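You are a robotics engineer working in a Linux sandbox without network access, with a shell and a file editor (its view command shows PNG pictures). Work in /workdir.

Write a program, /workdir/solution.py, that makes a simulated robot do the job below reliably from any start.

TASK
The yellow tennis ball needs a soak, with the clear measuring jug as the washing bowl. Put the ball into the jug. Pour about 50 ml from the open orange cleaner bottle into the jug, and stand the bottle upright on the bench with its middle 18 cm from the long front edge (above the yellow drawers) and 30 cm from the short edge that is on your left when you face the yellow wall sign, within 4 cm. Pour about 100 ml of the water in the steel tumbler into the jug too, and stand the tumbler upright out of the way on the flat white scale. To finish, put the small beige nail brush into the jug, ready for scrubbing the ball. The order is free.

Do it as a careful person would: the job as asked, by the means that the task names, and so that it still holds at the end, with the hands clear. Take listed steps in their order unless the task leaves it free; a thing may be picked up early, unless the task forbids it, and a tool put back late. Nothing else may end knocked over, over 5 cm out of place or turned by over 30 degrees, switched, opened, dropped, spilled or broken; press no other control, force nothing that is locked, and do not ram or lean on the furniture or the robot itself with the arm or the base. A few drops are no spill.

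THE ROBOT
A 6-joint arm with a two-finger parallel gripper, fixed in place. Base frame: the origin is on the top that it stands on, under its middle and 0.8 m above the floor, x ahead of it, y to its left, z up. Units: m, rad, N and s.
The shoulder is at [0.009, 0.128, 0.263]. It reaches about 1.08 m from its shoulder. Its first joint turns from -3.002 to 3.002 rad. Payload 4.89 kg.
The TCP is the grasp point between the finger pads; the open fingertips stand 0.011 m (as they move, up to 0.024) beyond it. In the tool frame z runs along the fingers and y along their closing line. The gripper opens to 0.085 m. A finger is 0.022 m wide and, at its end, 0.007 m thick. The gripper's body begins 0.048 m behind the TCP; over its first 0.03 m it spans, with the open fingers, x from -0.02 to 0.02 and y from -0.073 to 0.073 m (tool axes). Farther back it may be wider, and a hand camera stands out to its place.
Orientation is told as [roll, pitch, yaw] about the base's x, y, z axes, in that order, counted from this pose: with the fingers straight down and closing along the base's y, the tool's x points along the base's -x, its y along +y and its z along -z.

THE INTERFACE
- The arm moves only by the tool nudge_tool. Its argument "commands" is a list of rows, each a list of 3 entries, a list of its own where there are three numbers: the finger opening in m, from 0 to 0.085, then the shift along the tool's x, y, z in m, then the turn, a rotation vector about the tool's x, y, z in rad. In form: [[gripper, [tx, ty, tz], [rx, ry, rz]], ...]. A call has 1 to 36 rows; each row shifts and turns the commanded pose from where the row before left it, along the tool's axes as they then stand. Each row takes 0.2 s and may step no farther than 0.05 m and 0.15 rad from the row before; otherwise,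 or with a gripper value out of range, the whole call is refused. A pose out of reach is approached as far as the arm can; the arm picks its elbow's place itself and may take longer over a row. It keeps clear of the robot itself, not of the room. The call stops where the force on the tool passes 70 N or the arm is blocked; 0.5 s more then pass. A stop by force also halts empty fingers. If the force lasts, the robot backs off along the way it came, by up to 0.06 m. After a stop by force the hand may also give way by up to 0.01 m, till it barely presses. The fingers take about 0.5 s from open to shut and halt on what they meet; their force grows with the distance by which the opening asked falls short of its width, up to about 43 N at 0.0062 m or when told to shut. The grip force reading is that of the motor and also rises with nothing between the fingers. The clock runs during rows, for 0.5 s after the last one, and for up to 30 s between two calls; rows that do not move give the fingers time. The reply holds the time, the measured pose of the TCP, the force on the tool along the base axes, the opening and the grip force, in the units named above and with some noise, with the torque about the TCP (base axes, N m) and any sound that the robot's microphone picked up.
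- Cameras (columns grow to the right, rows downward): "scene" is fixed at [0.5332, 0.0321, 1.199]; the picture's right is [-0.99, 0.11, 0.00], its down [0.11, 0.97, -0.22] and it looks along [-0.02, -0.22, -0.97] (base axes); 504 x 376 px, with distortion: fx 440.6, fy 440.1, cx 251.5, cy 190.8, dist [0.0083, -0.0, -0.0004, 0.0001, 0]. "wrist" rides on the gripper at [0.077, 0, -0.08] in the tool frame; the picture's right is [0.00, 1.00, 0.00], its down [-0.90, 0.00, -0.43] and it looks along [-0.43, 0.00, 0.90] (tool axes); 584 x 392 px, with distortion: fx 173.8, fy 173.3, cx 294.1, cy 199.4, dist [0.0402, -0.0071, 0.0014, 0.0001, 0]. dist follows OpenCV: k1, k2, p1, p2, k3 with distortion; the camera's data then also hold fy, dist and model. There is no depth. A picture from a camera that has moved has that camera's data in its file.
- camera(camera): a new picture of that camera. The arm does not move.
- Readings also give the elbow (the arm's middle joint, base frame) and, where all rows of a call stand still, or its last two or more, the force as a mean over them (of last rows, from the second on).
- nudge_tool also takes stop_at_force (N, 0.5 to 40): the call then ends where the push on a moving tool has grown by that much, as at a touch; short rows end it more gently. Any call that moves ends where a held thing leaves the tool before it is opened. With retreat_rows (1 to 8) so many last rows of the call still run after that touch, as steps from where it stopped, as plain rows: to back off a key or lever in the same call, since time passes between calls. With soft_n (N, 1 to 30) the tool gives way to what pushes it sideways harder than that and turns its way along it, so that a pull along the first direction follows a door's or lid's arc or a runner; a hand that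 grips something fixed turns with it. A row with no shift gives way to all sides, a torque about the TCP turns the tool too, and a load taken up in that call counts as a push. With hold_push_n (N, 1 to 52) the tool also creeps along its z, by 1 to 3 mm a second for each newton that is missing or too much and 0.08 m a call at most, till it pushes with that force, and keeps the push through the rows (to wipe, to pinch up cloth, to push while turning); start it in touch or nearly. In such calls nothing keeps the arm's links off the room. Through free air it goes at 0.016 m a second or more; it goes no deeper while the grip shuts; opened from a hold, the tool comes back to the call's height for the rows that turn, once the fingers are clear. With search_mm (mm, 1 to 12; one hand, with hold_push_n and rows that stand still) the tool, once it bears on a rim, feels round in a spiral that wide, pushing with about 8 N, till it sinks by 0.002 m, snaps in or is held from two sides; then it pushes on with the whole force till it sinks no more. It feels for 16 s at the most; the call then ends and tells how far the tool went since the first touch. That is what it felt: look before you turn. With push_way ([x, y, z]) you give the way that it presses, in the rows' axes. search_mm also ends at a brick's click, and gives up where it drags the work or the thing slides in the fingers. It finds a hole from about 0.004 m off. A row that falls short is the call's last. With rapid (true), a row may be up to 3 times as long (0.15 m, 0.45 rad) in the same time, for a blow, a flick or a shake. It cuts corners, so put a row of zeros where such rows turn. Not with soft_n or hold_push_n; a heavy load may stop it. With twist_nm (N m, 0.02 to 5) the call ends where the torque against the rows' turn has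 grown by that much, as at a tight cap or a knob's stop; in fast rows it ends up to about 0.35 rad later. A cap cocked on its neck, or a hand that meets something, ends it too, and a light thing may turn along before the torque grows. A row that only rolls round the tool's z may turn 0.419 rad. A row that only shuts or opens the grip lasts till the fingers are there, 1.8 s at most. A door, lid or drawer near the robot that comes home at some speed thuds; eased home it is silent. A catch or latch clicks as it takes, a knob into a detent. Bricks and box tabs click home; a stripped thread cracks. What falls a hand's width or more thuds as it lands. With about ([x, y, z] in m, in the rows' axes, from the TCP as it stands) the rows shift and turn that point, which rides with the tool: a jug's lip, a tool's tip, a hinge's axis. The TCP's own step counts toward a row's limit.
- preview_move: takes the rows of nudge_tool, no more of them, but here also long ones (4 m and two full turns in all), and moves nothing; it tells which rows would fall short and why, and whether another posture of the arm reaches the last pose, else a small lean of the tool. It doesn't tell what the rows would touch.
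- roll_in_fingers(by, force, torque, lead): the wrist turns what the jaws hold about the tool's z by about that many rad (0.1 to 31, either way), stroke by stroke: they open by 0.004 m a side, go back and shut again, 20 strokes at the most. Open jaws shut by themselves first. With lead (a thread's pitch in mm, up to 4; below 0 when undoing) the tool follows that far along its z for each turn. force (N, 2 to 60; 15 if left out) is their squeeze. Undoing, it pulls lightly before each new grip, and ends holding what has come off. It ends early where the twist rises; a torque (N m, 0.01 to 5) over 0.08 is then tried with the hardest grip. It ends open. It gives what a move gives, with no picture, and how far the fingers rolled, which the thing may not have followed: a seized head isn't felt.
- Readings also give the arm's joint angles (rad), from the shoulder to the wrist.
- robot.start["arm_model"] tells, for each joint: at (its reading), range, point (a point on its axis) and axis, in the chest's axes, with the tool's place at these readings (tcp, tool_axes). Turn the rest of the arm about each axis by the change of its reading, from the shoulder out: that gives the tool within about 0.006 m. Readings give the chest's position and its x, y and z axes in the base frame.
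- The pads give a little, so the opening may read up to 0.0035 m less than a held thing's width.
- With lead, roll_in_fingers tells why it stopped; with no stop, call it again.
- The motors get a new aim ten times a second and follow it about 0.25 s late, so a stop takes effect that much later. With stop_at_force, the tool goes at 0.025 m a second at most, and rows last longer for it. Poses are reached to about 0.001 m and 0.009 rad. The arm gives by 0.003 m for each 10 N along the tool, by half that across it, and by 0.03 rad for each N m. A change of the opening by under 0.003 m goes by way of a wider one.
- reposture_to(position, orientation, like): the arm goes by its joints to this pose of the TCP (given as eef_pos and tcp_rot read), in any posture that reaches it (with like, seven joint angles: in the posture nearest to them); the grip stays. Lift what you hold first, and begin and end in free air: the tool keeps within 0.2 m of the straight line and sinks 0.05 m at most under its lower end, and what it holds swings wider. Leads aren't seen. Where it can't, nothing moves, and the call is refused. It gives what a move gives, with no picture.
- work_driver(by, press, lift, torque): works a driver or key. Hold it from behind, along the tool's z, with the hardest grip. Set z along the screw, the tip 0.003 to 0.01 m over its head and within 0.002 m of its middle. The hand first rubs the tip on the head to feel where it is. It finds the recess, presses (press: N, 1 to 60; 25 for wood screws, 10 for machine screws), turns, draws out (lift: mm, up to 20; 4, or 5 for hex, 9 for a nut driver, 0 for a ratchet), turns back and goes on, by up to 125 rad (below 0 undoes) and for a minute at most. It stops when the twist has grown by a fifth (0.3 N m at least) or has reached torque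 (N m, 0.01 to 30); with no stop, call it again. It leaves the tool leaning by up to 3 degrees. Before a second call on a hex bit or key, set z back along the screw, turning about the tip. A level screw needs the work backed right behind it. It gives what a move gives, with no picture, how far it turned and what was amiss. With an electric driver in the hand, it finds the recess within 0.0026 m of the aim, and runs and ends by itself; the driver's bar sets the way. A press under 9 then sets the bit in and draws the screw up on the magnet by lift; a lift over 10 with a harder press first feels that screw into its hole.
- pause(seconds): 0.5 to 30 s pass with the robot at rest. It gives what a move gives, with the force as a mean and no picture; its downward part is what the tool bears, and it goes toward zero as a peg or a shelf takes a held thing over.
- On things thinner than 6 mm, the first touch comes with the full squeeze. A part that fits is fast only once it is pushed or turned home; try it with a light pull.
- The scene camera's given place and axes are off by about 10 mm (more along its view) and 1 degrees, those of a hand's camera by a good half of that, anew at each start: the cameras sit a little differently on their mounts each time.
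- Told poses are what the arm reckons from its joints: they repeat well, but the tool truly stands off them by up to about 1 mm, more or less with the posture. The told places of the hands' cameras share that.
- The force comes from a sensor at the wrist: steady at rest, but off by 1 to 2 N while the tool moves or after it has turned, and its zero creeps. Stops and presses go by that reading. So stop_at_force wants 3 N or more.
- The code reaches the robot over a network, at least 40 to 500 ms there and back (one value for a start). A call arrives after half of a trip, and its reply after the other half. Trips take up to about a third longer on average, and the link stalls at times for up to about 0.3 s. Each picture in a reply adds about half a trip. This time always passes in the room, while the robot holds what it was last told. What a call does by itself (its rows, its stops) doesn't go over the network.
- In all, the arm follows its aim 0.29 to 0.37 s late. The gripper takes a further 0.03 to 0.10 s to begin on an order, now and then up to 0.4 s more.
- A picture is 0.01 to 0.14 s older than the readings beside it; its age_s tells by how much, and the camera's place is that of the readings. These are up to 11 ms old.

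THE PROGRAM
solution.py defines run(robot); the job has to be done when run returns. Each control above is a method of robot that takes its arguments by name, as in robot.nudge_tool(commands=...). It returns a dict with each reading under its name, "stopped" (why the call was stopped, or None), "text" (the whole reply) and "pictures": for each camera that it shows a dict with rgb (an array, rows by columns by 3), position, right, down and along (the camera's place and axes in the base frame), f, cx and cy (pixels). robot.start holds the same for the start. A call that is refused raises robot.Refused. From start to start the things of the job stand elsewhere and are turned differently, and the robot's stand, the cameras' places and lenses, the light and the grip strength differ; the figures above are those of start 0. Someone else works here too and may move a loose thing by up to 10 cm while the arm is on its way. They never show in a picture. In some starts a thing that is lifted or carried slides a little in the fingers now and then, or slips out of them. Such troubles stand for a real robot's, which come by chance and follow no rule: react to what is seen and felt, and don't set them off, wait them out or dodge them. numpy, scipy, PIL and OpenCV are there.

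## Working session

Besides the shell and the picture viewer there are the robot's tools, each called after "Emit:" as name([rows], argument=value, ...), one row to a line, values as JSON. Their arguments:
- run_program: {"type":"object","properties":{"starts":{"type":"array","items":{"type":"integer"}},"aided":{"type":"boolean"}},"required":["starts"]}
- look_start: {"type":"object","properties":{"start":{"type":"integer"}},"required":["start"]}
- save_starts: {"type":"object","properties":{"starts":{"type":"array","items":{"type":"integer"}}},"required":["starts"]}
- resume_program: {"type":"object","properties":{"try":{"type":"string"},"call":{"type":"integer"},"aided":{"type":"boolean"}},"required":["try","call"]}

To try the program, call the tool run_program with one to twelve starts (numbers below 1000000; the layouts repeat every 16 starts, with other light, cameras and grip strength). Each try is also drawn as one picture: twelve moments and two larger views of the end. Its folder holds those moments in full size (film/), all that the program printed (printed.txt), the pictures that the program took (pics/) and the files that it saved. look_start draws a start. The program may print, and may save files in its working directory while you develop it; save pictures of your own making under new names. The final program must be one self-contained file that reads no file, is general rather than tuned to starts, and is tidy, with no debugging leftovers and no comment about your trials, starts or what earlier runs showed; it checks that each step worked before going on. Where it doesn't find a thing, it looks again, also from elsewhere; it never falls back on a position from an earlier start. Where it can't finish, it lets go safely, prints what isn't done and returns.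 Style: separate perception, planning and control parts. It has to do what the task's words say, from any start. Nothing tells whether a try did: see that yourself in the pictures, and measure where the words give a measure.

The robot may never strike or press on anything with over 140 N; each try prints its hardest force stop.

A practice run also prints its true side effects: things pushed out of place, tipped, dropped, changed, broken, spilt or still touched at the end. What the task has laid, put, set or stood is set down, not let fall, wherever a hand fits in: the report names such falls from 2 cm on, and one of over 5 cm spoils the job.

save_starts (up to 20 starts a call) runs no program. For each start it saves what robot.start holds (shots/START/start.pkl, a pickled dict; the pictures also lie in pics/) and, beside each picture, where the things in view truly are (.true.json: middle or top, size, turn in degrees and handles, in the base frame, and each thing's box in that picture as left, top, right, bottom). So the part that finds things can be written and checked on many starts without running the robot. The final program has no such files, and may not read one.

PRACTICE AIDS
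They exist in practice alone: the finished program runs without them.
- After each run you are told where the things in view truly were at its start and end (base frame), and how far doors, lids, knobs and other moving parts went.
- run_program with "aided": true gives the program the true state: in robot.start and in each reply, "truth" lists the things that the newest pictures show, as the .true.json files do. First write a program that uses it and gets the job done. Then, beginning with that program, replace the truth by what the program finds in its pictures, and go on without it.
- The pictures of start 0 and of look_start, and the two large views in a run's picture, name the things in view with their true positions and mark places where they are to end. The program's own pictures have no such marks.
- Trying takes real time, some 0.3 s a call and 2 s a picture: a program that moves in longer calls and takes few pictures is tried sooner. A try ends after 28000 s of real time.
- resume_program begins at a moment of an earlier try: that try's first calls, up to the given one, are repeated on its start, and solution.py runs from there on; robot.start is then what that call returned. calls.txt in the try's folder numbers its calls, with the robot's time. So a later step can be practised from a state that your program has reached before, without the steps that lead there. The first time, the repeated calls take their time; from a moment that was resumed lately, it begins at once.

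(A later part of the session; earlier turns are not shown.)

```bash
cd /workdir && cat src/a_geom.py src/j_scout.py; ls dev; cat build.sh
```

```text
"""Soak a tennis ball: dose cleaner and water into a jug, then put the ball and a brush in.

The file has five parts: geometry, perception (pictures to places), planning (places to hand
poses), control (hand poses to robot calls) and the job itself. Units are m, rad and ml.
"""
import math
from collections import Counter
from contextlib import suppress
from dataclasses import dataclass, replace
from functools import partial
from itertools import product

import cv2
import numpy as np
from scipy import ndimage, optimize, spatial
from scipy.spatial.transform import Rotation

# ======================================================================================
# Geometry
# ======================================================================================

DEG = math.pi / 180
UP = np.array([0.0, 0.0, 1.0])
FULL_OPENING = 0.085
CAMERA_IN_TOOL = np.array([0.077, 0.0, -0.08])
CAMERA_PITCH = 25 * DEG  # at this lean of the hand its camera looks straight down


class Failure(Exception):
    """A step cannot be done, or its check shows that it did not work."""


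class NoRoom(Failure):
    """No pose or way is in reach and clear."""


class Mishap(Failure):
    """Something went otherwise than planned, and the step is worth another try."""


class NoWay(NoRoom, Mishap):
    """No way leads to a chosen pose, but another pose may do."""


def level(heading):
    """The level unit vector with this heading."""
    return np.array([math.cos(heading), math.sin(heading), 0.0])


def at_height(point, z):
    return np.array([point[0], point[1], z], float)


def bearing(vector):
    return math.atan2(vector[1], vector[0])


def wrap(angle):
    return (angle + math.pi) % math.tau - math.pi


def distance(a, b):
    """The distance of two points as seen from above."""
    return math.hypot(a[0] - b[0], a[1] - b[1])


def turn(rotation_vector):
    return Rotation.from_rotvec(rotation_vector).as_matrix()


def turn_between(first, second):
    """The rotation vector from one set of axes to another, in the first one's terms."""
    return Rotation.from_matrix(first.T @ second).as_rotvec()


def ring(radius, z, count=24, other_radius=None):
    """Points on a level circle or ellipse around the z axis."""
    angle = np.arange(count) * math.tau / count
    across = radius if other_radius is None else other_radius
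    return np.stack([radius * np.cos(angle), across * np.sin(angle), np.full(count, z)], -1)


def hand_axes(heading, lean, cant=0.0):
    ahead, right = level(heading), level(heading - math.pi / 2)
    up = UP * math.cos(cant) + right * math.sin(cant)
    return np.column_stack([ahead * math.cos(lean) + up * math.sin(lean),
                            right * math.cos(cant) - UP * math.sin(cant),
                            ahead * math.sin(lean) - up * math.cos(lean)])


@dataclass(frozen=True)
class Pose:
    """A hand pose.

    The fingers lean from straight down toward the heading, and the camera rides on that side.
    The cant tips the closing line out of the level.
    """
    position: np.ndarray
    heading: float
    lean: float
    cant: float = 0.0

    @classmethod
    def putting(cls, tool_point, place, *angles):
        """The pose that brings a point which rides with the tool to a place."""
        return cls(place - hand_axes(*angles) @ tool_point, *angles)

    @classmethod
    def from_axes(cls, position, axes):
        heading = bearing(axes[:, 1]) + math.pi / 2
        x, _, z = level(heading) @ axes
        return cls(position, heading, math.atan2(z, x), -math.asin(axes[2, 1]))

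    @property
    def angles(self):
        return np.array([self.heading, self.lean, self.cant])

    @property
    def axes(self):
        return hand_axes(self.heading, self.lean, self.cant)

    def to_base(self, tool_points):
        return self.position + tool_points @ self.axes.T

    def to_tool(self, points):
        return (points - self.position) @ self.axes

    def shifted(self, shift):
        return replace(self, position=self.position + shift)

    def backed_off(self, way, slope):
        """Moved up and back along a line that leans by the slope from the vertical."""
        return self.shifted(-way * hand_axes(self.heading, slope, self.cant)[:, 2])

    def raised_to(self, z):
        return replace(self, position=at_height(self.position, max(z, self.position[2])))


# ======================================================================================
# The job: looking around
# ======================================================================================

KINDS = (BOTTLE, JUG, TUMBLER, SCALE, BALL, BRUSH)
LEAST_MATCH = 0.25
SAME_PLACE = 0.008
# Camera spots: along the bench from the arm, inward from the front edge, and high.
SURVEY_SPOTS = ((0.25, 0.48, 0.5), (0.52, 0.5, 0.55), (0.78, 0.42, 0.48), (0.85, 0.17, 0.45),
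                (0.75, -0.1, 0.48), (0.55, 0.18, 0.55), (0.5, -0.14, 0.5), (0.25, -0.1, 0.5),
                (0.27, 0.18, 0.47))


class Scout:
    """Takes the hand's camera round, and keeps track of where everything is."""

    def __init__(self, hand):
        self.hand, self.kinematics = hand, hand.kinematics
        self.bench = self.room = self.planner = None
        self.things = {}  # where each thing was last known to be
        self.in_doubt = set(KINDS)
        self.false_alarms = Counter()  # how often each was doubted, and found where it had been

    def survey(self):
        """Finds the bench, the camera's mount, the things and the clutter."""
        views, front, offset = self._first_look()
        left = np.cross(front, UP)
        self.bench = Bench(offset * front + (BENCH_LENGTH - 0.1) * left, front)
        self._map(np.full(self.bench.cells(MAP_STEP).shape[:2], TALLEST_CLUTTER / 1.1), views[0])
        for shift in (np.zeros(3), 0.07 * left + 0.04 * UP, 0.07 * front - 0.05 * left):
            views += self._tour(shift)
            try:
                rough = find_bench(views, front, offset)
                calibrate_mount(self.hand.camera, views, rough)
                self.bench = find_bench(views, rough.front, rough.corner @ rough.front)
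                break
            except Failure as failure:
                print(f"Looking again, since {failure}.")
        else:
            raise Failure("the bench could not be measured")
        colours = [Colours(view, self.bench) for view in views]
        for kind in KINDS:
            self._search(kind, colours)
        self._map(clutter_heights(colours, self.bench, MAP_STEP), views[0])

    def _first_look(self):
        """Views from high above the start, turning until the front edge is in sight."""
        hand = self.hand
        views = [hand.look()]
        wrist = -self.kinematics.hand_length * UP
        place, heading = at_height(hand.pose.to_base(wrist), 0.68), hand.pose.heading
        for spin in (0, 0.8, 1.6, 2.4):
            hand.move(Pose.putting(wrist, place, heading + spin, CAMERA_PITCH), FREE, pivot=wrist)
            views.append(hand.look())
            with suppress(Failure):
                return views, *find_front_edge(views)
        raise Failure("the bench's front edge is not in sight")

    def _map(self, heights, view):
        self.room = Room(self.bench, heights, self.things.values())
        self.planner = Planner(self.kinematics, self.room, view.in_tool)

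    def _tour(self, shift):
        """Views of the whole bench."""
        bench, pivot = self.bench, self.kinematics.pivot
        spots = [bench.point(bench.from_left(pivot) - along, inward) + z * UP + shift
                 for along, inward, z in SURVEY_SPOTS]
        cells = bench.cells(0.05).reshape(-1, 3)
        reach = np.linalg.norm((cells - pivot)[:, :2], axis=1)
        return list(self._views(spots, cells[(reach > 0.15) & (reach < 1.25)]))

    def _views(self, spots, targets):
        """Views of the target points from those of the camera spots that are in reach."""
        hand = self.hand
        view = hand.look()
        for spot in spots:
            with suppress(NoRoom, Blocked):
                hand.travel(self.planner.look(spot, targets, view, hand.pose, hand.load),
                            self.planner)
                yield hand.look()

    def _search(self, kind, colours):
        if not colours:
            return
        thing = find_thing(kind, colours, self.bench.cells(0.01))
        scale = self.things.get(SCALE)
        if kind in GRIPS and scale and (np.abs(scale.to_own(thing.foot)[:2]) < 0.08).all():
            thing = Finder(kind, colours).refine(
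                replace(thing, foot=at_height(thing.foot, SCALE_SIZE[2])))
        if (thing.match or 0) > LEAST_MATCH:
            self.note(thing)

    def note(self, thing):
        self.things[thing.kind] = thing
        self.in_doubt.discard(thing.kind)
        self.room.note(thing)

    def lose(self, kind, place):
        """Notes that a thing has left the hand somewhere above a place."""
        self.things[kind] = Thing(kind, at_height(place, 0))
        self.in_doubt.add(kind)

    def where(self, kind):
        """A thing where it stands. One in doubt is looked for nearby, then all over the bench."""
        if kind not in self.in_doubt:
            return self.things[kind]
        last = self.things.get(kind)
        for attempt in range(0 if last else 1, 3):
            if attempt == 0:
                targets = np.vstack([ring(0.15, z, 8) for z in (0, 0.1)])
                views = self._views(last.foot + ring(0.15, 0.47, 5), last.foot + targets)
            else:
                views = self._tour(0.06 * level(attempt * math.pi))
            self._search(kind, [Colours(view, self.bench) for view in views])
            if kind not in self.in_doubt:
                if last and distance(last.foot, self.things[kind].foot) < SAME_PLACE:
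                    self.false_alarms[kind] += 1
                return self.things[kind]
        raise Failure(f"the {kind.name} is not to be seen")

    def watch(self, kind, view=None):
        """Follows a thing by a new picture, and tells whether enough of it is in sight for that.

        It is a mishap if it is not where it was.
        """
        thing = self.things[kind]
        finder = Finder(kind, [Colours(view or self.hand.look(), self.bench)],
                        filled_jug_likeness if kind is JUG else None)
        seen = finder.refine(thing)
        if seen.match is None:
            return False
        rival = finder.search(thing.foot + grid((-0.12, -0.12), (0.12, 0.12), 0.01), 1)
        leeway = 1 + self.false_alarms[kind]
        if (seen.match < max(kind.faintest, 0.6 * (rival.match or 0)) / leeway
                or distance(seen.foot, thing.foot) > SAME_PLACE * leeway):
            self.in_doubt.add(kind)
            raise Mishap(f"the {kind.name} does not show where it was")
        self.note(replace(seen, foot=(thing.foot + seen.foot) / 2,
                          yaw=thing.yaw + (seen.yaw - thing.yaw) / 3))
        return True

    def visit(self, kind, height):
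        """Looks at a thing from above, or from beside that where a load would hide it."""
        foot, hand = self.where(kind).foot, self.hand
        spots = sorted(foot + ring(0.18 if hand.load else 0.06, height + 0.05, 6),
                       key=lambda spot: distance(spot, hand.position))
        spots = spots if hand.load else [foot + height * UP] + spots
        for view in self._views(spots, foot + ring(0.1, 0.05, 12)):
            if self.watch(kind, view):
                return Colours(view, self.bench)
        raise NoRoom(f"there is no room to look at the {kind.name}")

    def shows_in_jug(self, likeness, z):
        colours = self.visit(JUG, 0.4)
        return area_in_jug(self.things[JUG], colours, likeness, z) > 6e-4
base.py
bot.py
cam.py
ctl0.py
disp.py
e1.py
e2.py
e3.py
e4.py
e5.py
e6.py
e7.py
e8.py
e9.py
ed.py
hd.py
id.py
kin.py
ld.py
mont.py
plot.py
rep.sh
s0.py
s1.py
sheet.py
show.py
show2.py
show3.py
t_b0.py
t_b1.py
t_b2.py
t_b3.py
t_b4.py
t_br.py
t_br2.py
t_br3.py
t_br4.py
t_dbg.py
t_dbg2.py
t_dbg3.py
t_edge.py
t_el.py
t_fa.py
t_g3.py
t_g4.py
t_g5.py
t_g6.py
t_g7.py
t_g8.py
t_gauge.py
t_gauge2.py
t_h0.py
t_h1.py
t_h2.py
t_h3.py
t_h4.py
t_h5.py
t_h6.py
t_i0.py
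t_i1.py
t_i2.py
t_i3.py
t_i4.py
t_i5.py
t_map.py
t_mc.py
t_mc2.py
t_mc3.py
t_mouth.py
t_plan.py
t_self.py
t_trk.py
t_tum.py
t_tum2.py
t_tum3.py
t_w0.py
t_w1.py
t_watch.py
weigh.py
weights.py
wrap.py
x1.py
x2.py
x3.py
x4.py
x5.py
x52.py
x6.py
x7.py
x8.py
xw.py
#!/bin/sh
cd /workdir; cat src/[a-y]_*.py "$@" > solution.py; python3 -c "import ast;ast.parse(open('solution.py').read())"
```

```bash
cd /workdir && cat src/d_things.py; sed -n 1,110p src/e_held.py
```

```text
# ======================================================================================
# Perception: the things of the job
# ======================================================================================

BALL_RADIUS = 0.033
BRUSH_SIZE = (0.095, 0.036, 0.034)
SCALE_SIZE = (0.22, 0.17, 0.018)
SCALE_PAN = np.array([-0.015, 0.0, SCALE_SIZE[2]])  # the middle of the part that weighs
BOTTLE_NECK, BOTTLE_HEIGHT, BOTTLE_LIP, BOTTLE_MOUTH = 0.217, 0.233, 0.248, 0.0165
TUMBLER_HEIGHT, TUMBLER_FOOT, TUMBLER_RIM = 0.106, 0.026, 0.0348
JUG_HEIGHT, JUG_FOOT, JUG_RIM = 0.145, 0.048, 0.06
JUG_HANDLE = np.array([[0.072, 0, 0.128], [0.084, 0, 0.126], [0.094, 0, 0.116], [0.096, 0, 0.1],
                       [0.095, 0, 0.085], [0.094, 0, 0.07], [0.092, 0, 0.055], [0.09, 0, 0.04]])
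TALLEST_CLUTTER = 0.3


def ramp(values, low, high):
    """0 up to low and 1 from high on; falling where high is the smaller one."""
    return np.clip((values - low) / (high - low), 0, 1)


def band(values, low, high, soft):
    return ramp(values, low - soft, low) * ramp(values, high + soft, high)


def rounded_block(length, width, corner, bottom, top):
    circle = ring(corner, 0.0, 16)
    outline = circle + np.sign(circle.round(9)) * [length / 2 - corner, width / 2 - corner, 0]
    return np.vstack([outline + bottom * UP, outline + top * UP])


def ball_likeness(c):
    return band(c.hue, 58, 72, 5) * ramp(c.saturation, 0.2, 0.75) * ramp(c.value, 0.3, 0.5), True


def brush_likeness(c):
    tone = band(c.hue, 29, 36, 4) * ramp(c.saturation, 0.12, 0.42) * ramp(c.saturation, 0.7, 0.55)
    return tone * ramp(c.value, 0.4, 0.8), True


def bottle_likeness(c):
    return ramp(c.hue, 34, 29) * ramp(c.saturation, 0.25, 0.8) * ramp(c.value, 0.06, 0.12), True


def tumbler_likeness(c):
    olive = ramp(c.green_tint, 0.005, 0.025) * ramp(c.saturation * c.value, 0.2, 0.12)
    return olive * ramp(c.value, 0.85, 0.55), c.over_bench


def jug_likeness(c):
    bare = ndimage.binary_erosion(c.bare_bench(), iterations=2)
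    return np.clip(c.green_tint / 0.013, -0.5, 1.5), bare


def filled_jug_likeness(c):
    """Counts a blue pool as part of the jug, which is safe where no other blue thing is near."""
    blue = ndimage.binary_dilation(cleaner_likeness(c)[0] > 0.5)
    known = ndimage.binary_erosion(ndimage.binary_closing(c.bare_bench() | blue), iterations=2)
    return np.where(blue, 1.0, jug_likeness(c)[0]), known


def scale_likeness(c):
    white = ramp(c.value, 1.0, 1.3) * ramp(c.saturation, 0.25, 0.15)
    return ndimage.grey_closing(white, 15), True


def cleaner_likeness(c):
    return band(c.hue, 195, 245, 10) * ramp(c.saturation, 0.1, 0.25), True


@dataclass(frozen=True, eq=False)
class Kind:
    """What a thing looks like. Its own axes stand on the bench, with x along its length."""
    name: str
    hulls: list  # convex bodies that make up the outline
    core: np.ndarray  # points that are inside it however it is turned
    likeness: object  # Colours -> (how much each pixel looks like it, where that can be told)
    turns: int = 0  # the turns to start a search from; none for a round thing
    faintest: float = 0.25  # the least match that it gives in a single picture


BALL = Kind("ball", [np.vstack([ring(BALL_RADIUS * math.sin(a), BALL_RADIUS * (1 - math.cos(a)), 32)
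                                for a in np.linspace(0.1, math.pi - 0.1, 16)])],
            ring(0.02, BALL_RADIUS, 6), ball_likeness)
BRUSH = Kind("brush", [rounded_block(*BRUSH_SIZE[:2], 0.012, 0.014, BRUSH_SIZE[2] - 0.001)],
             ring(0.012, 0.028, 6), brush_likeness, 6)
BOTTLE = Kind("bottle",
              [np.vstack([ring(a, z, 32, b) for z, a, b in (
                  (0.003, 0.047, 0.029), (0.02, 0.05, 0.031), (0.15, 0.05, 0.031),
                  (0.18, 0.038, 0.026), (0.21, 0.018, 0.017))]),
               np.vstack([ring(BOTTLE_MOUTH, 0.2), ring(BOTTLE_MOUTH, BOTTLE_HEIGHT)])],
              np.vstack([ring(0.012, z, 3) for z in (0.02, 0.14, 0.17, 0.2, 0.22)]),
              bottle_likeness, 4)
TUMBLER = Kind("tumbler",
               [np.vstack([ring(TUMBLER_FOOT, 0.0, 32), ring(TUMBLER_RIM, TUMBLER_HEIGHT, 32)])],
               np.vstack([ring(0.018, 0.015, 4), ring(0.022, 0.05, 4), ring(0.026, 0.1, 6)]),
               tumbler_likeness)
JUG = Kind("jug", [np.vstack([ring(JUG_FOOT, 0.0, 40), ring(JUG_RIM, JUG_HEIGHT, 40)])],
           np.vstack([ring(0.035, 0.01, 6), ring(0.04, 0.07, 6), ring(0.048, 0.135, 8)]),
           jug_likeness, faintest=0.13)
SCALE = Kind("scale", [rounded_block(*SCALE_SIZE[:2], 0.015, 0.008, SCALE_SIZE[2])],
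             np.vstack([ring(0.035, SCALE_SIZE[2], 6), ring(0.07, SCALE_SIZE[2], 12)]),
             scale_likeness, 6, faintest=0.13)


@dataclass(frozen=True)
class Thing:
    """A thing where it stands.

    The match is the contrast along its outline, or None where too little of that is in sight.
    """
    kind: Kind
    foot: np.ndarray
    yaw: float = 0.0
    match: float = None

    def to_base(self, own_points):
        return self.foot + own_points @ turn(self.yaw * UP).T

    def to_own(self, points):
        return (points - self.foot) @ turn(self.yaw * UP)

    def hulls(self):
        return [self.to_base(hull) for hull in self.kind.hulls]


def outline(view, hulls):
    """The points that draw the bodies' outline in a view, and its outward normals in pixels."""
    spacing = np.clip(view.depth(np.vstack(hulls)).mean() / 70, 0.002, 0.005)
    polygons, points, normals = [], [], []
    for hull in hulls:
        pixels = view.project(hull).astype(np.float32)
        order = cv2.convexHull(pixels, returnPoints=False)[:, 0]
        corners = hull[np.append(order, order[0])]
        way = np.append(0, np.cumsum(np.linalg.norm(np.diff(corners, axis=0), axis=1)))
        stations = np.arange(0, way[-1], spacing)
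        line = np.column_stack([np.interp(stations, way, corners[:, i]) for i in range(3)])
        tangent = view.project(np.roll(line, -1, 0)) - view.project(np.roll(line, 1, 0))
        tangent /= np.linalg.norm(tangent, axis=1, keepdims=True) + 1e-9
        polygons.append(pixels[order])
        points.append(line)
        normals.append(tangent[:, ::-1] * [1, -1])
    points, normals = np.vstack(points), np.vstack(normals)
    if len(hulls) > 1:
        outside = [all(cv2.pointPolygonTest(p, tuple(pixel), False) < 0 for p in polygons)
                   for pixel in view.project(points) + 1.5 * normals]
        points, normals = points[outside], normals[outside]
    return points, normals


class Finder:
    """Finds one kind of thing in a set of views by fitting its outline to them."""

    def __init__(self, kind, colours, other_likeness=None):
        self.kind = kind
        self.views = [c.view for c in colours]
        self.images = []
        for c in colours:
            likeness, known = (other_likeness or kind.likeness)(c)
            self.images.append(np.dstack([likeness, known & c.view.clear]).astype(np.float32))

    def search(self, cells, count=4):
        """The best match among the spots where the colours of all views agree most."""
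        votes = np.zeros(cells.shape[:2])
        weights = np.zeros(cells.shape[:2])
        for view, image in zip(self.views, self.images):
            likeness, known = np.moveaxis(view.sample(image, cells[:, :, None] + self.kind.core),
                                          -1, 0)
            votes += (np.minimum(likeness, 1) * known).mean(-1)
            weights += known.mean(-1)
        votes = ndimage.gaussian_filter(votes / (weights + 0.15 * len(self.views)), 0.8)
        peaks = np.argwhere(votes == ndimage.maximum_filter(votes, 7))
        peaks = sorted(map(tuple, peaks), key=lambda peak: -votes[peak])[:count]
        found = []
        for peak in (p for p in peaks if votes[p] >= 0.5 * votes[peaks[0]]):
            yaws = np.arange(max(self.kind.turns, 1)) * math.pi / max(self.kind.turns, 1)
            reach = max(0.024, 0.5 * self.kind.hulls[0][:, 0].max())
            rough = [self.fit(Thing(self.kind, cells[peak], yaw), reach) for yaw in yaws]
            found.append(self.refine(max(rough, key=lambda thing: thing.match or 0)))
        return max(found, key=lambda thing: thing.match or 0)

    def refine(self, thing):
        for reach in (0.016, 0.008, 0.004):
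            thing = self.fit(thing, reach)
        return thing

    def fit(self, thing, reach):
        """Moves a thing by about this reach at most, to where its outline has most contrast."""
        half, side = 12, 4
        offsets = np.arange(-half - side, half + side + 1) * reach / half
        kernel = np.concatenate([-np.ones(side), [0], np.ones(side)]) / side
        contrasts, slopes, counted = [], [], 0.0
        for view, image in zip(self.views, self.images):
            if view.depth(np.vstack(thing.hulls())).min() < 0.01:
                continue
            points, normals = outline(view, thing.hulls())
            pixels = view.project(points)
            scale = np.maximum(view.focal[0] / view.depth(points), 2.0 * half / side / reach)
            across = (offsets * scale[:, None])[..., None] * normals[:, None]
            likeness, known = np.moveaxis(sample_pixels(image, pixels[:, None] + across), -1, 0)
            usable = ndimage.minimum_filter1d(known, len(kernel))[:, side:-side] > 0.99
            contrasts.append(ndimage.convolve1d(likeness, kernel)[:, side:-side] * usable)
            counted += usable[:, half].sum()
            moves = [[1, 0, 0], [0, 1, 0]]
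            if self.kind.turns:
                moves.append(np.cross(UP, points - thing.foot) / 0.05)
            slopes.append(np.column_stack([
                ((view.project(points + 1e-4 * np.array(move)) - pixels) * normals).sum(1)
                for move in moves]) * (half / 1e-4 / scale[:, None]))
        if counted < 20:
            return replace(thing, match=None)
        contrasts, slopes = np.vstack(contrasts), np.vstack(slopes)
        rows = np.arange(len(slopes))

        def mismatch(move):
            return -ndimage.map_coordinates(contrasts, [rows, half + slopes @ move], order=1).sum()

        count = slopes.shape[1]
        simplex = np.vstack([np.zeros(count), 0.4 * np.eye(count)]) - 0.1
        best = optimize.minimize(mismatch, np.zeros(count), method="Nelder-Mead", options={
            "initial_simplex": simplex, "xatol": 0.01, "fatol": 1.0})
        x, y, spin = np.append(best.x, 0)[:3] * reach
        return Thing(self.kind, thing.foot + [x, y, 0], thing.yaw + spin / 0.05,
                     -best.fun / (counted + 10))


def handle_heading(jug, colours):
    """Which way the jug's handle points: where its tint shows outside the body's outline."""
    headings = np.arange(0, 360, 5) * DEG
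    points = np.array([jug.foot + level(h) * JUG_HANDLE[:, :1] + UP * JUG_HANDLE[:, 2:]
                       for h in headings])
    votes, weights = np.zeros(len(headings)), np.zeros(len(headings))
    for c in colours:
        likeness, known = jug_likeness(c)
        known = (known & c.view.clear).astype(np.uint8)
        body = cv2.convexHull(c.view.project(jug.hulls()[0]).round().astype(np.int32))
        cv2.fillConvexPoly(known, body, 0)
        seen = c.view.sample(ndimage.minimum_filter(known, 3), points)
        votes += (c.view.sample(likeness, points) * seen).sum(1)
        weights += seen.sum(1)
    return headings[np.argmax(votes / (weights + 10))]


def display_heading(scale, colours):
    """Which way the scale's display points: toward its darker end."""
    patch = grid((0.07, -0.04), (0.1, 0.04), 0.005).reshape(-1, 3) + SCALE_SIZE[2] * UP

    def whiteness(yaw):
        points = replace(scale, yaw=yaw).to_base(patch)
        values = np.concatenate([c.view.sample(c.value, points)[c.view.sees(points)]
                                 for c in colours])
        return values.sum() / (len(values) + 1)
    return min(scale.yaw, scale.yaw + math.pi, key=whiteness)


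def find_thing(kind, colours, cells):
    """The best match for a kind of thing that stands on one of these cells."""
    thing = Finder(kind, colours).search(cells)
    if kind is JUG:
        return replace(thing, yaw=handle_heading(thing, colours))
    if kind is SCALE:
        return replace(thing, yaw=display_heading(thing, colours))
    return thing


def area_in_jug(jug, colours, likeness, z):
    """The area that looks like something through the jug's mouth, taken at a height."""
    view = colours.view
    step = 0.002
    points = jug.foot + grid((-JUG_RIM, -JUG_RIM), (JUG_RIM, JUG_RIM), step) + z * UP
    inside = np.linalg.norm((points - jug.foot)[..., :2], axis=-1) < JUG_RIM - 0.006
    return (view.sample(likeness(colours)[0] * view.clear, points[inside]) > 0.4).sum() * step ** 2


def carve(views, backdrops, cells, step):
    """The height on each cell up to which the views do not look past whatever stands there."""
    heights = np.zeros(cells.shape[:2])
    standing = np.ones(cells.shape[:2], bool)
    for z in np.arange(step / 2, TALLEST_CLUTTER, step):
        points = cells[standing] + z * UP
        past = sum(view.sample(backdrop, points) for view, backdrop in zip(views, backdrops))
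        standing[standing] = past < np.maximum(1.5, 0.22 * sum(v.sees(points) for v in views))
        heights[standing] = z + step / 2
        if not standing.any():
            break
    return heights


def clutter_heights(colours, bench, step):
    """A height map of all that stands on the bench.

    Outlines alone put a tent over a flat thing. Such a thing is known by hiding none of the
    bench around it, and then counts as a low backdrop.
    """
    cells = bench.cells(step)
    views = [c.view for c in colours]
    plain = [c.view.clear & (c.saturation < 0.2) & (c.value > 0.42) for c in colours]
    plain = [ndimage.minimum_filter(ndimage.binary_opening(p, iterations=3), 2) for p in plain]
    in_sight = np.array([view.sees(cells) for view in views])
    bare = np.array([view.sample(p, cells) > 0.5 for view, p in zip(views, plain)])
    hidden = (in_sight & ~bare).sum(0) / np.maximum(in_sight.sum(0), 1)
    patches, count = ndimage.label(hidden > 0.7)
    flat = np.zeros(hidden.shape, bool)
    for patch in (patches == label for label in range(1, count + 1)):
        way = ndimage.distance_transform_edt(~patch) * step
        if patch.sum() * step ** 2 > 0.02 and hidden[(way > 0.01) & (way < 0.02)].mean() < 0.15:
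            flat |= way < 0.01
    for view, backdrop in zip(views, plain):
        spots = view.on_plane(view.all_pixels())
        index = np.dstack([bench.from_front(spots), bench.from_left(spots)]) / step
        backdrop |= view.clear & (sample_pixels(flat, index) > 0.5)
    heights = carve(views, [p.astype(np.float32) for p in plain], cells, step)
    return np.maximum(ndimage.grey_opening(heights, 2), 0.025 * flat)


# ======================================================================================
# Perception: what the hand holds, and the liquids
# ======================================================================================

NEAREST_SIGHT = 0.018  # the camera does not show what is nearer


@dataclass(frozen=True)
class Load:
    """A held thing: its foot and its axes in the tool frame."""
    kind: Kind
    foot: np.ndarray
    axes: np.ndarray
    slack: float = 0.0  # how much farther down it may have slid unseen

    @classmethod
    def taken(cls, thing, pose):
        """A thing as it lies between the shut fingers, which centre it and turn it their way."""
        pose = replace(pose, cant=0.0)
        foot = pose.to_tool(thing.foot) * [1, 0, 1]
        return cls(thing.kind, foot, pose.axes.T @ turn(pose.heading * UP))

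    @property
    def upright_lean(self):
        """The lean of the hand at which the thing stands upright."""
        return math.atan2(self.axes[0, 2], -self.axes[2, 2])

    def to_tool(self, own_points):
        return self.foot + own_points @ self.axes.T

    def to_own(self, tool_points):
        return (tool_points - self.foot) @ self.axes

    @property
    def grasp_point(self):
        return self.to_own(np.zeros(3))

    def moved(self, shift, pitch=0.0, roll=0.0, pivot=np.zeros(3)):
        """Shifted in the fingers along its own axes, and turned about a point of the tool."""
        rotation = turn([roll, pitch, 0.0])
        return Load(self.kind, pivot + rotation @ (self.foot + self.axes @ shift - pivot),
                    rotation @ self.axes)

    def out_of_sight(self):
        """At worst it now hangs by its very top."""
        top = np.vstack(self.kind.hulls)[:, 2].max()
        return replace(self, slack=max(top - self.grasp_point[2], 0) + 0.01)

    def up(self, hand_axes_):
        """The room's vertical in the thing's own axes."""
        return (hand_axes_ @ self.axes)[2]

    def tilt(self, hand_axes_):
        return math.acos(np.clip(self.up(hand_axes_)[2], -1, 1))

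    def hulls(self):
        return [self.to_tool(hull - drop * UP) for hull in self.kind.hulls
                for drop in {0.0, self.slack}]

    def standing(self, place, heading):
        """The hand pose that stands the thing on a place."""
        return Pose.putting(self.foot, place, heading, self.upright_lean)


def snap(view, curve, edges, start, spread, windows):
    """Fits a curve, given as points by curve(values), to the edges in a picture.

    edges(pixels) tells the edge strength along rows of pixels that cross the curve outward.
    The values are kept near their start by their spread. The search narrows by the windows,
    in pixels. Gives the values and the share of the visible curve that lies on an edge.
    """
    values = np.array(start, float)
    beside_palm = view.uncovered(hand_hulls(view.opening)[-1:], 2)
    for window in windows:
        pixels = view.project(curve(values))
        tangents = np.gradient(pixels, axis=0)
        normals = tangents[:, ::-1] * [1, -1] / (np.linalg.norm(tangents, axis=1)[:, None] + 1e-9)
        normals *= np.sign(((pixels - pixels.mean(0)) * normals).sum())
        offsets = np.arange(-window - 3, window + 3.1, 0.5)
        across = pixels[:, None] + offsets[:, None] * normals[:, None]
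        visible = ndimage.minimum_filter1d(sample_pixels(beside_palm, across), 9) > 0.99
        visible &= view.depth(curve(values))[:, None] > NEAREST_SIGHT
        strength = edges(across) * visible * (np.abs(offsets) <= window)
        best = np.clip((strength / (1 + (offsets / window) ** 2)).argmax(1), 1, len(offsets) - 2)
        before, peak, after = (strength[np.arange(len(best)), best + k] for k in (-1, 0, 1))
        found = offsets[best] + np.clip(
            0.25 * (before - after) / np.minimum(before - 2 * peak + after, -1e-9), -0.5, 0.5)
        weights = np.clip(peak, 0, 1)

        def misses(trial):
            return ((view.project(curve(trial)) - pixels) * normals).sum(1) - found

        def misfit(trial):
            tolerance = max(0.5, window / 6)
            miss = misses(trial) / tolerance
            robust = np.sign(miss) * np.sqrt(weights * np.log1p(miss ** 2))
            return np.append(robust, (trial - start) / spread)

        values = optimize.least_squares(misfit, values, x_scale=spread, max_nfev=30).x
    on_edge = (np.abs(misses(values)) < 1.2) & (weights > 0.25)
    return values, on_edge.sum() / (visible[:, len(offsets) // 2].sum() + 5)


def falling_edges(image, usual):
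    """Edge strength as the outward drop of an image, as a share of the usual drop."""
    def edges(across):
        return -ndimage.gaussian_filter1d(sample_pixels(image, across), 2, axis=1, order=1) / usual
    return edges
```

```bash
cd /workdir && cat dev/t_br4.py; echo ------; cat dev/t_mc.py; echo -----; cat dev/ld.py; echo ----; cat dev/t_plan.py; echo; cat dev/wrap.py; echo ----; cat dev/ed.py; ls tmp | head -80; nproc
```

```text
exec(open('/workdir/dev/t_plan.py').read().split("if __name__")[0])
T,b,h=layout(SURV[14]); th={k:truething(T,k) for k in KINDS}; room=Room(b,h,th.values())
for k in (BOTTLE,TUMBLER,BALL): room.forget(k)
P=Planner(kin,room,CAM)
body=P.body(.056)
def why(pose):
    po=kin.solve(pose)
    if po is None: return 'IK'
    pts=pose.to_base(body)
    tr=spatial.distance.cdist(pts,po.trunk).min()-TRUNK_RADIUS
    fa=P.meets_forearm(pose.to_tool(po.forearm),body)
    return 'tr%.0f %s rm%.0f ln%.0f el%.2f sh%.2f'%(tr*1e3,'FA' if fa else '',room.distances(pts,[BRUSH]).min()*1e3,(room.distances(po.links).min()-LINK_RADIUS)*1e3,po.joints[2],po.joints[1])

for foot,yaw in (((.2,0,0),90),((.23,0,0),105),((.2,-.05,0),75)):
 for hd in (yaw*DEG,yaw*DEG+math.pi):
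  for lean in (30,45,58):
    for cant in (-24,24):
      for short in (.02,-.02):
        p=kin.unwound(Pose(np.array(foot)+.037*UP-short*level(hd),hd,lean*DEG,cant*DEG))
        if why(p)!='IK': print(foot,round(hd/DEG),lean,cant,short,[why(q) for q in (p,p.backed_off(.14,lean*DEG/3),p.shifted(.17*UP))])
------
exec(open('/workdir/dev/t_plan.py').read().split("if __name__")[0])
def case(seed):
    global P,now
    rng=np.random.default_rng(seed); r=SURV[seed%len(SURV)]
    T,b,h=layout(r); th={k:truething(T,k) for k in KINDS}; room=Room(b,h,th.values())
    mk=[BOTTLE,BOTTLE,TUMBLER,JUG,JUG,BALL,BRUSH,BRUSH][rng.integers(8)]
    for _ in range(200):
        t=replace(th[mk],foot=th[mk].foot+rng.uniform(.04,.1)*level(rng.uniform(0,7)),yaw=th[mk].yaw+rng.uniform(-.5,.5))
        pts=surface_points(t.hulls()); 
        if room.distances(pts,[mk]).min()>.02 and b.from_front(pts).min()>.01: break
    th[mk]=t; room.note(t)
    P=Planner(kin,room,CAM); now=Pose(np.array([.3,0,.45]),math.pi,0.4); s='%d %s moved %s to %s'%(seed,r[-2:],mk.name,t.foot[:2].round(2)); low=[]
    try:
      for k,dose in ((BOTTLE,CLEANER),(TUMBLER,WATER),(BALL,0),(BRUSH,0)):
        t=th[k]; g,ap=P.grasp(t,now); body=P.body(GRIPS[k].opening); c=P.clearance([g]+[g.shifted(x) for x in ap],body,[k]); go(g.shifted(ap[0]),body)
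        if c<.006: low.append('grasp %s %.0f'%(k.name,c*1e3))
        if k is BOTTLE and g.lean/DEG<57: low.append('lean %.0f'%(g.lean/DEG))
        L=Load.taken(t,g); room.forget(k); now=g.shifted(.17*UP); body=P.body(.06,L)
        if dose:
            p=Pour.plan(P,dose,L,th[JUG],now); z=go(p.pose(L,0),body); pl=b.point(.3,.18) if k is BOTTLE else th[SCALE].to_base(SCALE_PAN)
            c=P.clearance([p.pose(L,x) for x in np.linspace(0,dose.tilts[1],7)*DEG],body,[JUG])
            if c<.006: low.append('pour %s %.0f'%(k.name,c*1e3))
            d,cl=P.set_down(L,pl,now,None if k is BOTTLE else SCALE); z2=go(d.shifted(.17*UP),body); now=d.shifted(cl); room.note(Thing(k,pl,d.heading))
            c=P.clearance([d],P.body(.085,L),[SCALE])
            if c<.006: low.append('set %s %.0f'%(k.name,c*1e3))
        else:
            d=P.release(L,th[JUG],now); z=go(d.shifted(.12*UP),body)
    except Failure as e: low.append('FAIL %s (%s)'%(e,k.name))
    print(s,*low,sep=' | ',flush=True) if low else print('ok',flush=True)
if __name__=='__main__':
    for seed in (range(int(sys.argv[1]),int(sys.argv[2])) if len(sys.argv)==3 else map(int,sys.argv[2:])): case(seed)
-----
import sys,pickle,glob,json,time
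from PIL import Image
for _f in sorted(glob.glob('/workdir/src/[a-y]_*.py')): exec(compile(open(_f).read(),_f,'exec'))
def rpy(r): return Rotation.from_euler('xyz',r).as_matrix()@np.diag([-1.,1,-1])
def mkcam(r):
    x=pickle.load(open(f'/workdir/runs/{r}/log.pkl','rb'))[0][2]; rd=x['reading']
    cam=Camera(x['pictures']['wrist'],np.array(rd['eef_pos']),rpy(rd['tcp_rot'])); C=pickle.load(open(f'/workdir/runs/{r}/cal.pkl','rb')); cam.mount_error=C[0]; return cam,C
def mkview(pic,cam,rd): return View(pic,cam,rd['gripper_width'])
def load(run,cam):
    V={}; T={}
    for tag,c,r in pickle.load(open(f'/workdir/runs/{run}/log.pkl','rb')):
        for t in r.get('truth') or []: T.setdefault(t['name'],t)
        if c=='wrist':
            v=mkview(r['pictures'][c],cam,r.get('reading')); v.truth={t['name']:t for t in r.get('truth') or []}; v.reading=r.get('reading'); v.tag=tag
            k=tag
            while k in V: k+="'"
            V[k]=v
    return V,T,cam
def save(ims,cols=3,scale=1,out='/workdir/tmp/a.png',names=None):
    L=[]
    for k,i in enumerate(ims):
        i=np.clip(i,0,255).astype(np.uint8)
        if i.ndim==2: i=np.dstack([i]*3)
        if scale!=1: i=cv2.resize(i,None,fx=scale,fy=scale,interpolation=cv2.INTER_AREA if scale<1 else cv2.INTER_CUBIC)
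        i=np.ascontiguousarray(i)
        if names: cv2.putText(i,str(names[k]),(4,14),0,0.5,(255,255,0))
        L.append(i)
    h=max(i.shape[0] for i in L); w=max(i.shape[1] for i in L)
    W=np.zeros((h*(-(-len(L)//cols)),w*cols,3),np.uint8)
    for k,i in enumerate(L): W[(k//cols)*h:(k//cols)*h+i.shape[0],(k%cols)*w:(k%cols)*w+i.shape[1]]=i
    Image.fromarray(W).save(out)
SURV=[f'013_start{i}' for i in range(12)]+[f'014_start{i}' for i in (13,14,15)]
def benchframe(T):
    b=T['cleaning bench top']; yaw=(b['yaw']-90)*DEG; return at_height(b['top'],0),level(yaw),level(yaw+math.pi/2)
def loadcal(r):
    V,T,cam=load(r); C=pickle.load(open('/workdir/tmp/cal.pkl','rb'))[r]; cam.mount_error=C[0]; b=Bench(C[1],C[2])
    for v in V.values(): v.update()
    return V,T,b
def truething(T,k):
    n={'ball':'tennis ball','brush':'nail brush','bottle':'cleaner bottle','tumbler':'steel tumbler','jug':'measuring jug','scale':'kitchen scale pan'}[k.name]
    t=T[n]; p=at_height(t.get('centre') or t['top'],0); y=t['yaw']*DEG
    if k.name=='jug': p=p-0.015*level(y)
    if k.name=='scale': y-=math.pi/2; p=p+0.018*level(y)
    return Thing(k,p,y)
def loadrun(r):
    cam,C=mkcam(r)
    V,T,_=load(r,cam); return V,T,Bench(C[1],C[2])
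def draw(im,px,col=(0,255,0),s=1):
    for p in np.atleast_2d(px):
        q=np.round((p+0.5)*s-0.5).astype(int)
        if 0<=q[0]<im.shape[1] and 0<=q[1]<im.shape[0]: im[q[1],q[0]]=col
    return im
def big(im,s): return cv2.resize(np.asarray(im,np.float32),None,fx=s,fy=s,interpolation=cv2.INTER_CUBIC)
KN={k.name:k for k in KINDS}
def loadlog(r):
    """list of views by picture number, with the load the program believed in"""
    cam,C=mkcam(r); V=[]
    for tag,c,x in pickle.load(open(f'/workdir/runs/{r}/log.pkl','rb')):
        v=mkview(x['pictures'][c],cam,x['reading']); v.truth={t['name']:t for t in x.get('truth') or []}; v.reading=x['reading']; v.tag=tag
        v.load=x.get('load') and Load(KN[x['load'][0]],*x['load'][1:])
        if v.load: v.clear&=v.uncovered(v.load.hulls(),10)
        V.append(v)
    return V,Bench(C[1],C[2])
def trueload(v,kind):
    n={'bottle':'cleaner bottle','tumbler':'steel tumbler','ball':'tennis ball','brush':'nail brush'}[kind.name]; t=v.truth.get(n)
    return t and {k:t[k] for k in ('centre','tilt','yaw')}
----
exec(open('/workdir/dev/ld.py').read())
import os
CAM=np.array(eval(os.environ.get("CAM","[.077,0,-.08]")))
def layout(r):
    f='/workdir/tmp/lay_%s.pkl'%r
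    if not os.path.exists(f):
        V,T,b=loadcal(r); C=[Colours(v,b) for v in V.values()]; pickle.dump((T,b.corner,b.front,clutter_heights(C,b,MAP_STEP)),open(f,'wb'))
    T,c,fr,h=pickle.load(open(f,'rb')); return T,Bench(c,fr),h
kin=Kinematics(pickle.load(open('/workdir/shots/0/start.pkl','rb')))
def go(goal,body):
    global now
    ps=P.route(now,goal,body); now=ps[-1][-1]; return ps[1][0].position[2]
if __name__=='__main__':
  for r in [SURV[int(i)] for i in sys.argv[1:]] or SURV:
    T,b,h=layout(r); t0=time.time()
    th={k:truething(T,k) for k in KINDS}; room=Room(b,h,th.values())
    P=Planner(kin,room,CAM); now=Pose(np.array([.3,0,.45]),math.pi,0.4); s=r[-2:]
    try:
      for k,dose in ((BOTTLE,CLEANER),(TUMBLER,WATER),(BALL,0),(BRUSH,0)):
        t=th[k]; g,ap=P.grasp(t,now); body=P.body(GRIPS[k].opening); c=P.clearance([g]+[g.shifted(x) for x in ap],body,[k]); go(g.shifted(ap[0]),body)
        s+=' |%s %3.0f %2.0f %.0f %.0f c%2.0f'%(k.name[:2],g.heading/DEG,g.lean/DEG,g.cant/DEG,distance(g.position,t.foot)*1000,min(c*1000,99)); L=Load.taken(t,g); room.forget(k); now=g.shifted(.17*UP); body=P.body(.06,L)
        if dose:
            p=Pour.plan(P,dose,L,th[JUG],now); z=go(p.pose(L,0),body); pl=b.point(.3,.18) if k is BOTTLE else th[SCALE].to_base(SCALE_PAN)
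            d,cl=P.set_down(L,pl,now,None if k is BOTTLE else SCALE); z2=go(d.shifted(.17*UP),body); s+=' p%3.0f %.2f s%3.0f c%2.0f %.2f'%(p.heading/DEG,z,d.heading/DEG,min(99,1000*P.clearance([d],P.body(.085),[SCALE])),z2); now=d.shifted(cl); room.note(Thing(k,pl,d.heading))
        else:
            d=P.release(L,th[JUG],now); z=go(d.shifted(.12*UP),body); s+=' r%3.0f %.2f'%(d.heading/DEG,z)
    except Failure as e: s+=' FAIL %s'%e
    print(s,'%.0fs'%(time.time()-t0),flush=True)



import pickle as _pk, traceback as _tb, builtins as _bi, time as _tm
_LOG=[]; _NOTES=[]; _TAG=['']; _LAST=[None]; _CALLS=[0]; _TRUE={}
def _fmt(a):
    if isinstance(a,(float,np.floating)): return '%.3g'%a if abs(a)<100 else '%.0f'%a
    if isinstance(a,np.ndarray): return np.array2string(a,precision=1,suppress_small=True)
    return str(a)
def note(*a): _NOTES.append('%5.1f c%d #%d '%(_LAST[0]['time'] if _LAST[0] else 0,_CALLS[0],len(_LOG)-1)+' '.join(map(_fmt,a)))
def mark(t): _TAG[0]=t
def print(*a): note('PRINT',*a); _bi.print(*a)
class _Spy:
    def __init__(s,r):
        s.r=r; s.start=r.start; s.Refused=r.Refused; s.keep(r.start)
    def keep(s,x):
        _LAST[0]={k:v for k,v in x.items() if k not in('pictures','truth','text')}
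        if x.get('stopped'): note('STOPPED' if 'as was asked' not in x['stopped'] else 'touch',x['stopped'][:70],np.array(x['eef_pos'])*1000,np.array(x['wrist_force']))
        for l in x.get('text','').split('\n'):
            if l.startswith(('heard','out of reach')): note(l)
        return x
    def nudge_tool(s,**k): _CALLS[0]+=1; return s.keep(s.r.nudge_tool(**k))
    def pause(s,**k): _CALLS[0]+=1; return s.keep(s.r.pause(**k))
    def camera(s,camera):
        _CALLS[0]+=1; r=s.r.camera(camera=camera); _LOG.append((_TAG[0] or 'n%d'%len(_LOG),camera,dict(r,reading=_LAST[0],load=_JOB[0].hand.load and (_JOB[0].hand.load.kind.name,_JOB[0].hand.load.foot,_JOB[0].hand.load.axes)))); _TAG[0]=''; return r
_JOB=[]
def _after(cls,name,f):
    old=getattr(cls,name) if not isinstance(cls,dict) else cls[name]
    def new(*a,**k):
        r=old(*a,**k); f(r,*a,**k); return r
    if isinstance(cls,dict): cls[name]=new
    else: setattr(cls,name,new)
_after(Job,'__init__',lambda r,s,robot:_JOB.append(s))
_after(globals(),'find_thing',lambda t,k,c,cells:note('found',k.name,t.foot[:2]*1000,t.yaw/DEG,t.match,len(c)))
_after(globals(),'area_in_jug',lambda a,j,c,l,z:note('area',l.__name__,a*1e4))
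_after(Finder,'refine',lambda t,s,t0:len(s.views)==1 and note('watch',t.kind.name,(t.foot-t0.foot)[:2]*1000,(t.yaw-t0.yaw)/DEG,t.match))
_after(Planner,'grasp',lambda r,s,t,now:note('grasp',t.kind.name,r[0].angles/DEG,(r[0].position-t.foot)*1000))
_after(Planner,'set_down',lambda r,s,l,g,now,sup:note('set_down',r[0].angles/DEG,(r[0].to_base(l.foot)-g)*1000,'z',r[0].position[2]*1000))
_after(Job,'close_in',lambda r,s,*a:note('width',s.hand.width,s.hand.reading['grip_force']))
_after(Job,'let_run',lambda r,s,p,t:note('ran',p.heading/DEG,'aim %.2f got %.2f'%(t/DEG,s.hand.load.tilt(s.hand.axes)/DEG)))
def _tr(r,s,view=None,standing=False):
    L=s.hand.load
    if L: note('track lean %.1f tilt %.1f'%(L.upright_lean/DEG,L.tilt(s.hand.axes)/DEG),-L.foot@L.axes*1000,r,'LOST' if L.slack else '')
    _tr.last=L
_tr.last=None
_after(Job,'track',_tr)
_run=run
def run(robot):
    t0=_tm.process_time()
    try: _run(_Spy(robot))
    except Exception: note(_tb.format_exc()); _bi.print(_tb.format_exc()[-400:])
    finally:
        note('cpu',_tm.process_time()-t0)
        _pk.dump(_LOG,open('log.pkl','wb')); open('notes.txt','w').write('\n'.join(_NOTES)+'\n')
        j=_JOB[0]; b=j.scout.bench
        if b: _pk.dump((j.hand.camera.mount_error,b.corner,b.front)+tuple((t.foot,t.yaw) for t in [j.scout.things.get(SCALE)] if t),open('cal.pkl','wb'))
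_after(Account,'before_go',lambda r,s,a:note('ACCOUNT',s.dose.liquid,np.array(a),'full',s.full,'left',s.left))
_after(Account,'after_go',lambda r,s,t,a:note('ACCOUNT',s.dose.liquid,np.array(a),'tilt %.2f'%(t/DEG),'left',s.left,'surplus',s.surplus,'poured',s.poured))
_after(Job,'feel_down',lambda r,s,p:note('felt',r*1000))
----
def sub(f,a,b):
    f='/workdir/'+f; s=open(f).read(); assert s.count(a)>=1,(f,a); open(f,'w').write(s.replace(a,b,1))
def between(f,a,b,new):
    f='/workdir/'+f; s=open(f).read(); i=s.index(a); j=s.index(b,i) if b else len(s); open(f,'w').write(s[:i]+new+s[j:])
a.png
arcs.pkl
b.png
b1.txt
bot.pkl
botfit.pkl
c.py
cal.pkl
cont.pkl
e.py
e1.py
edge.pkl
fix0.npy
gauge.pkl
h_024_start1.pkl
h_024_start4.pkl
h_024_start9.pkl
h_026_start13.pkl
h_027_start12.pkl
h_027_start13.pkl
h_027_start20.pkl
h_027_start23.pkl
h_027_start27.pkl
h_027_start30.pkl
h_028_start15.pkl
h_028_start17.pkl
h_028_start18.pkl
h_028_start20.pkl
h_028_start21.pkl
h_028_start24.pkl
h_028_start26.pkl
h_028_start9.pkl
h_030_start33.pkl
h_030_start35.pkl
h_030_start38.pkl
h_030_start42.pkl
h_031_start34.pkl
h_031_start36.pkl
h_031_start40.pkl
h_031_start43.pkl
h_031_start44.pkl
h_031_start45.pkl
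h_031_start47.pkl
h_031_start51.pkl
i_027_start12.pkl
i_027_start13.pkl
i_027_start20.pkl
i_027_start23.pkl
i_027_start27.pkl
i_027_start30.pkl
i_028_start15.pkl
i_028_start17.pkl
i_028_start18.pkl
i_028_start20.pkl
i_028_start21.pkl
i_028_start24.pkl
i_028_start26.pkl
i_028_start9.pkl
i_030_start33.pkl
i_030_start35.pkl
i_030_start38.pkl
i_030_start42.pkl
i_031_start34.pkl
i_031_start36.pkl
i_031_start40.pkl
i_031_start43.pkl
i_031_start44.pkl
i_031_start45.pkl
i_031_start47.pkl
i_031_start51.pkl
i_032_start13.pkl
i_032_start15.pkl
i_032_start18.pkl
i_032_start34.pkl
i_032_start40.pkl
i_032_start44.pkl
i_032_start45.pkl
i_032_start47.pkl
jugw.pkl
lay_013_start0.pkl
2
```

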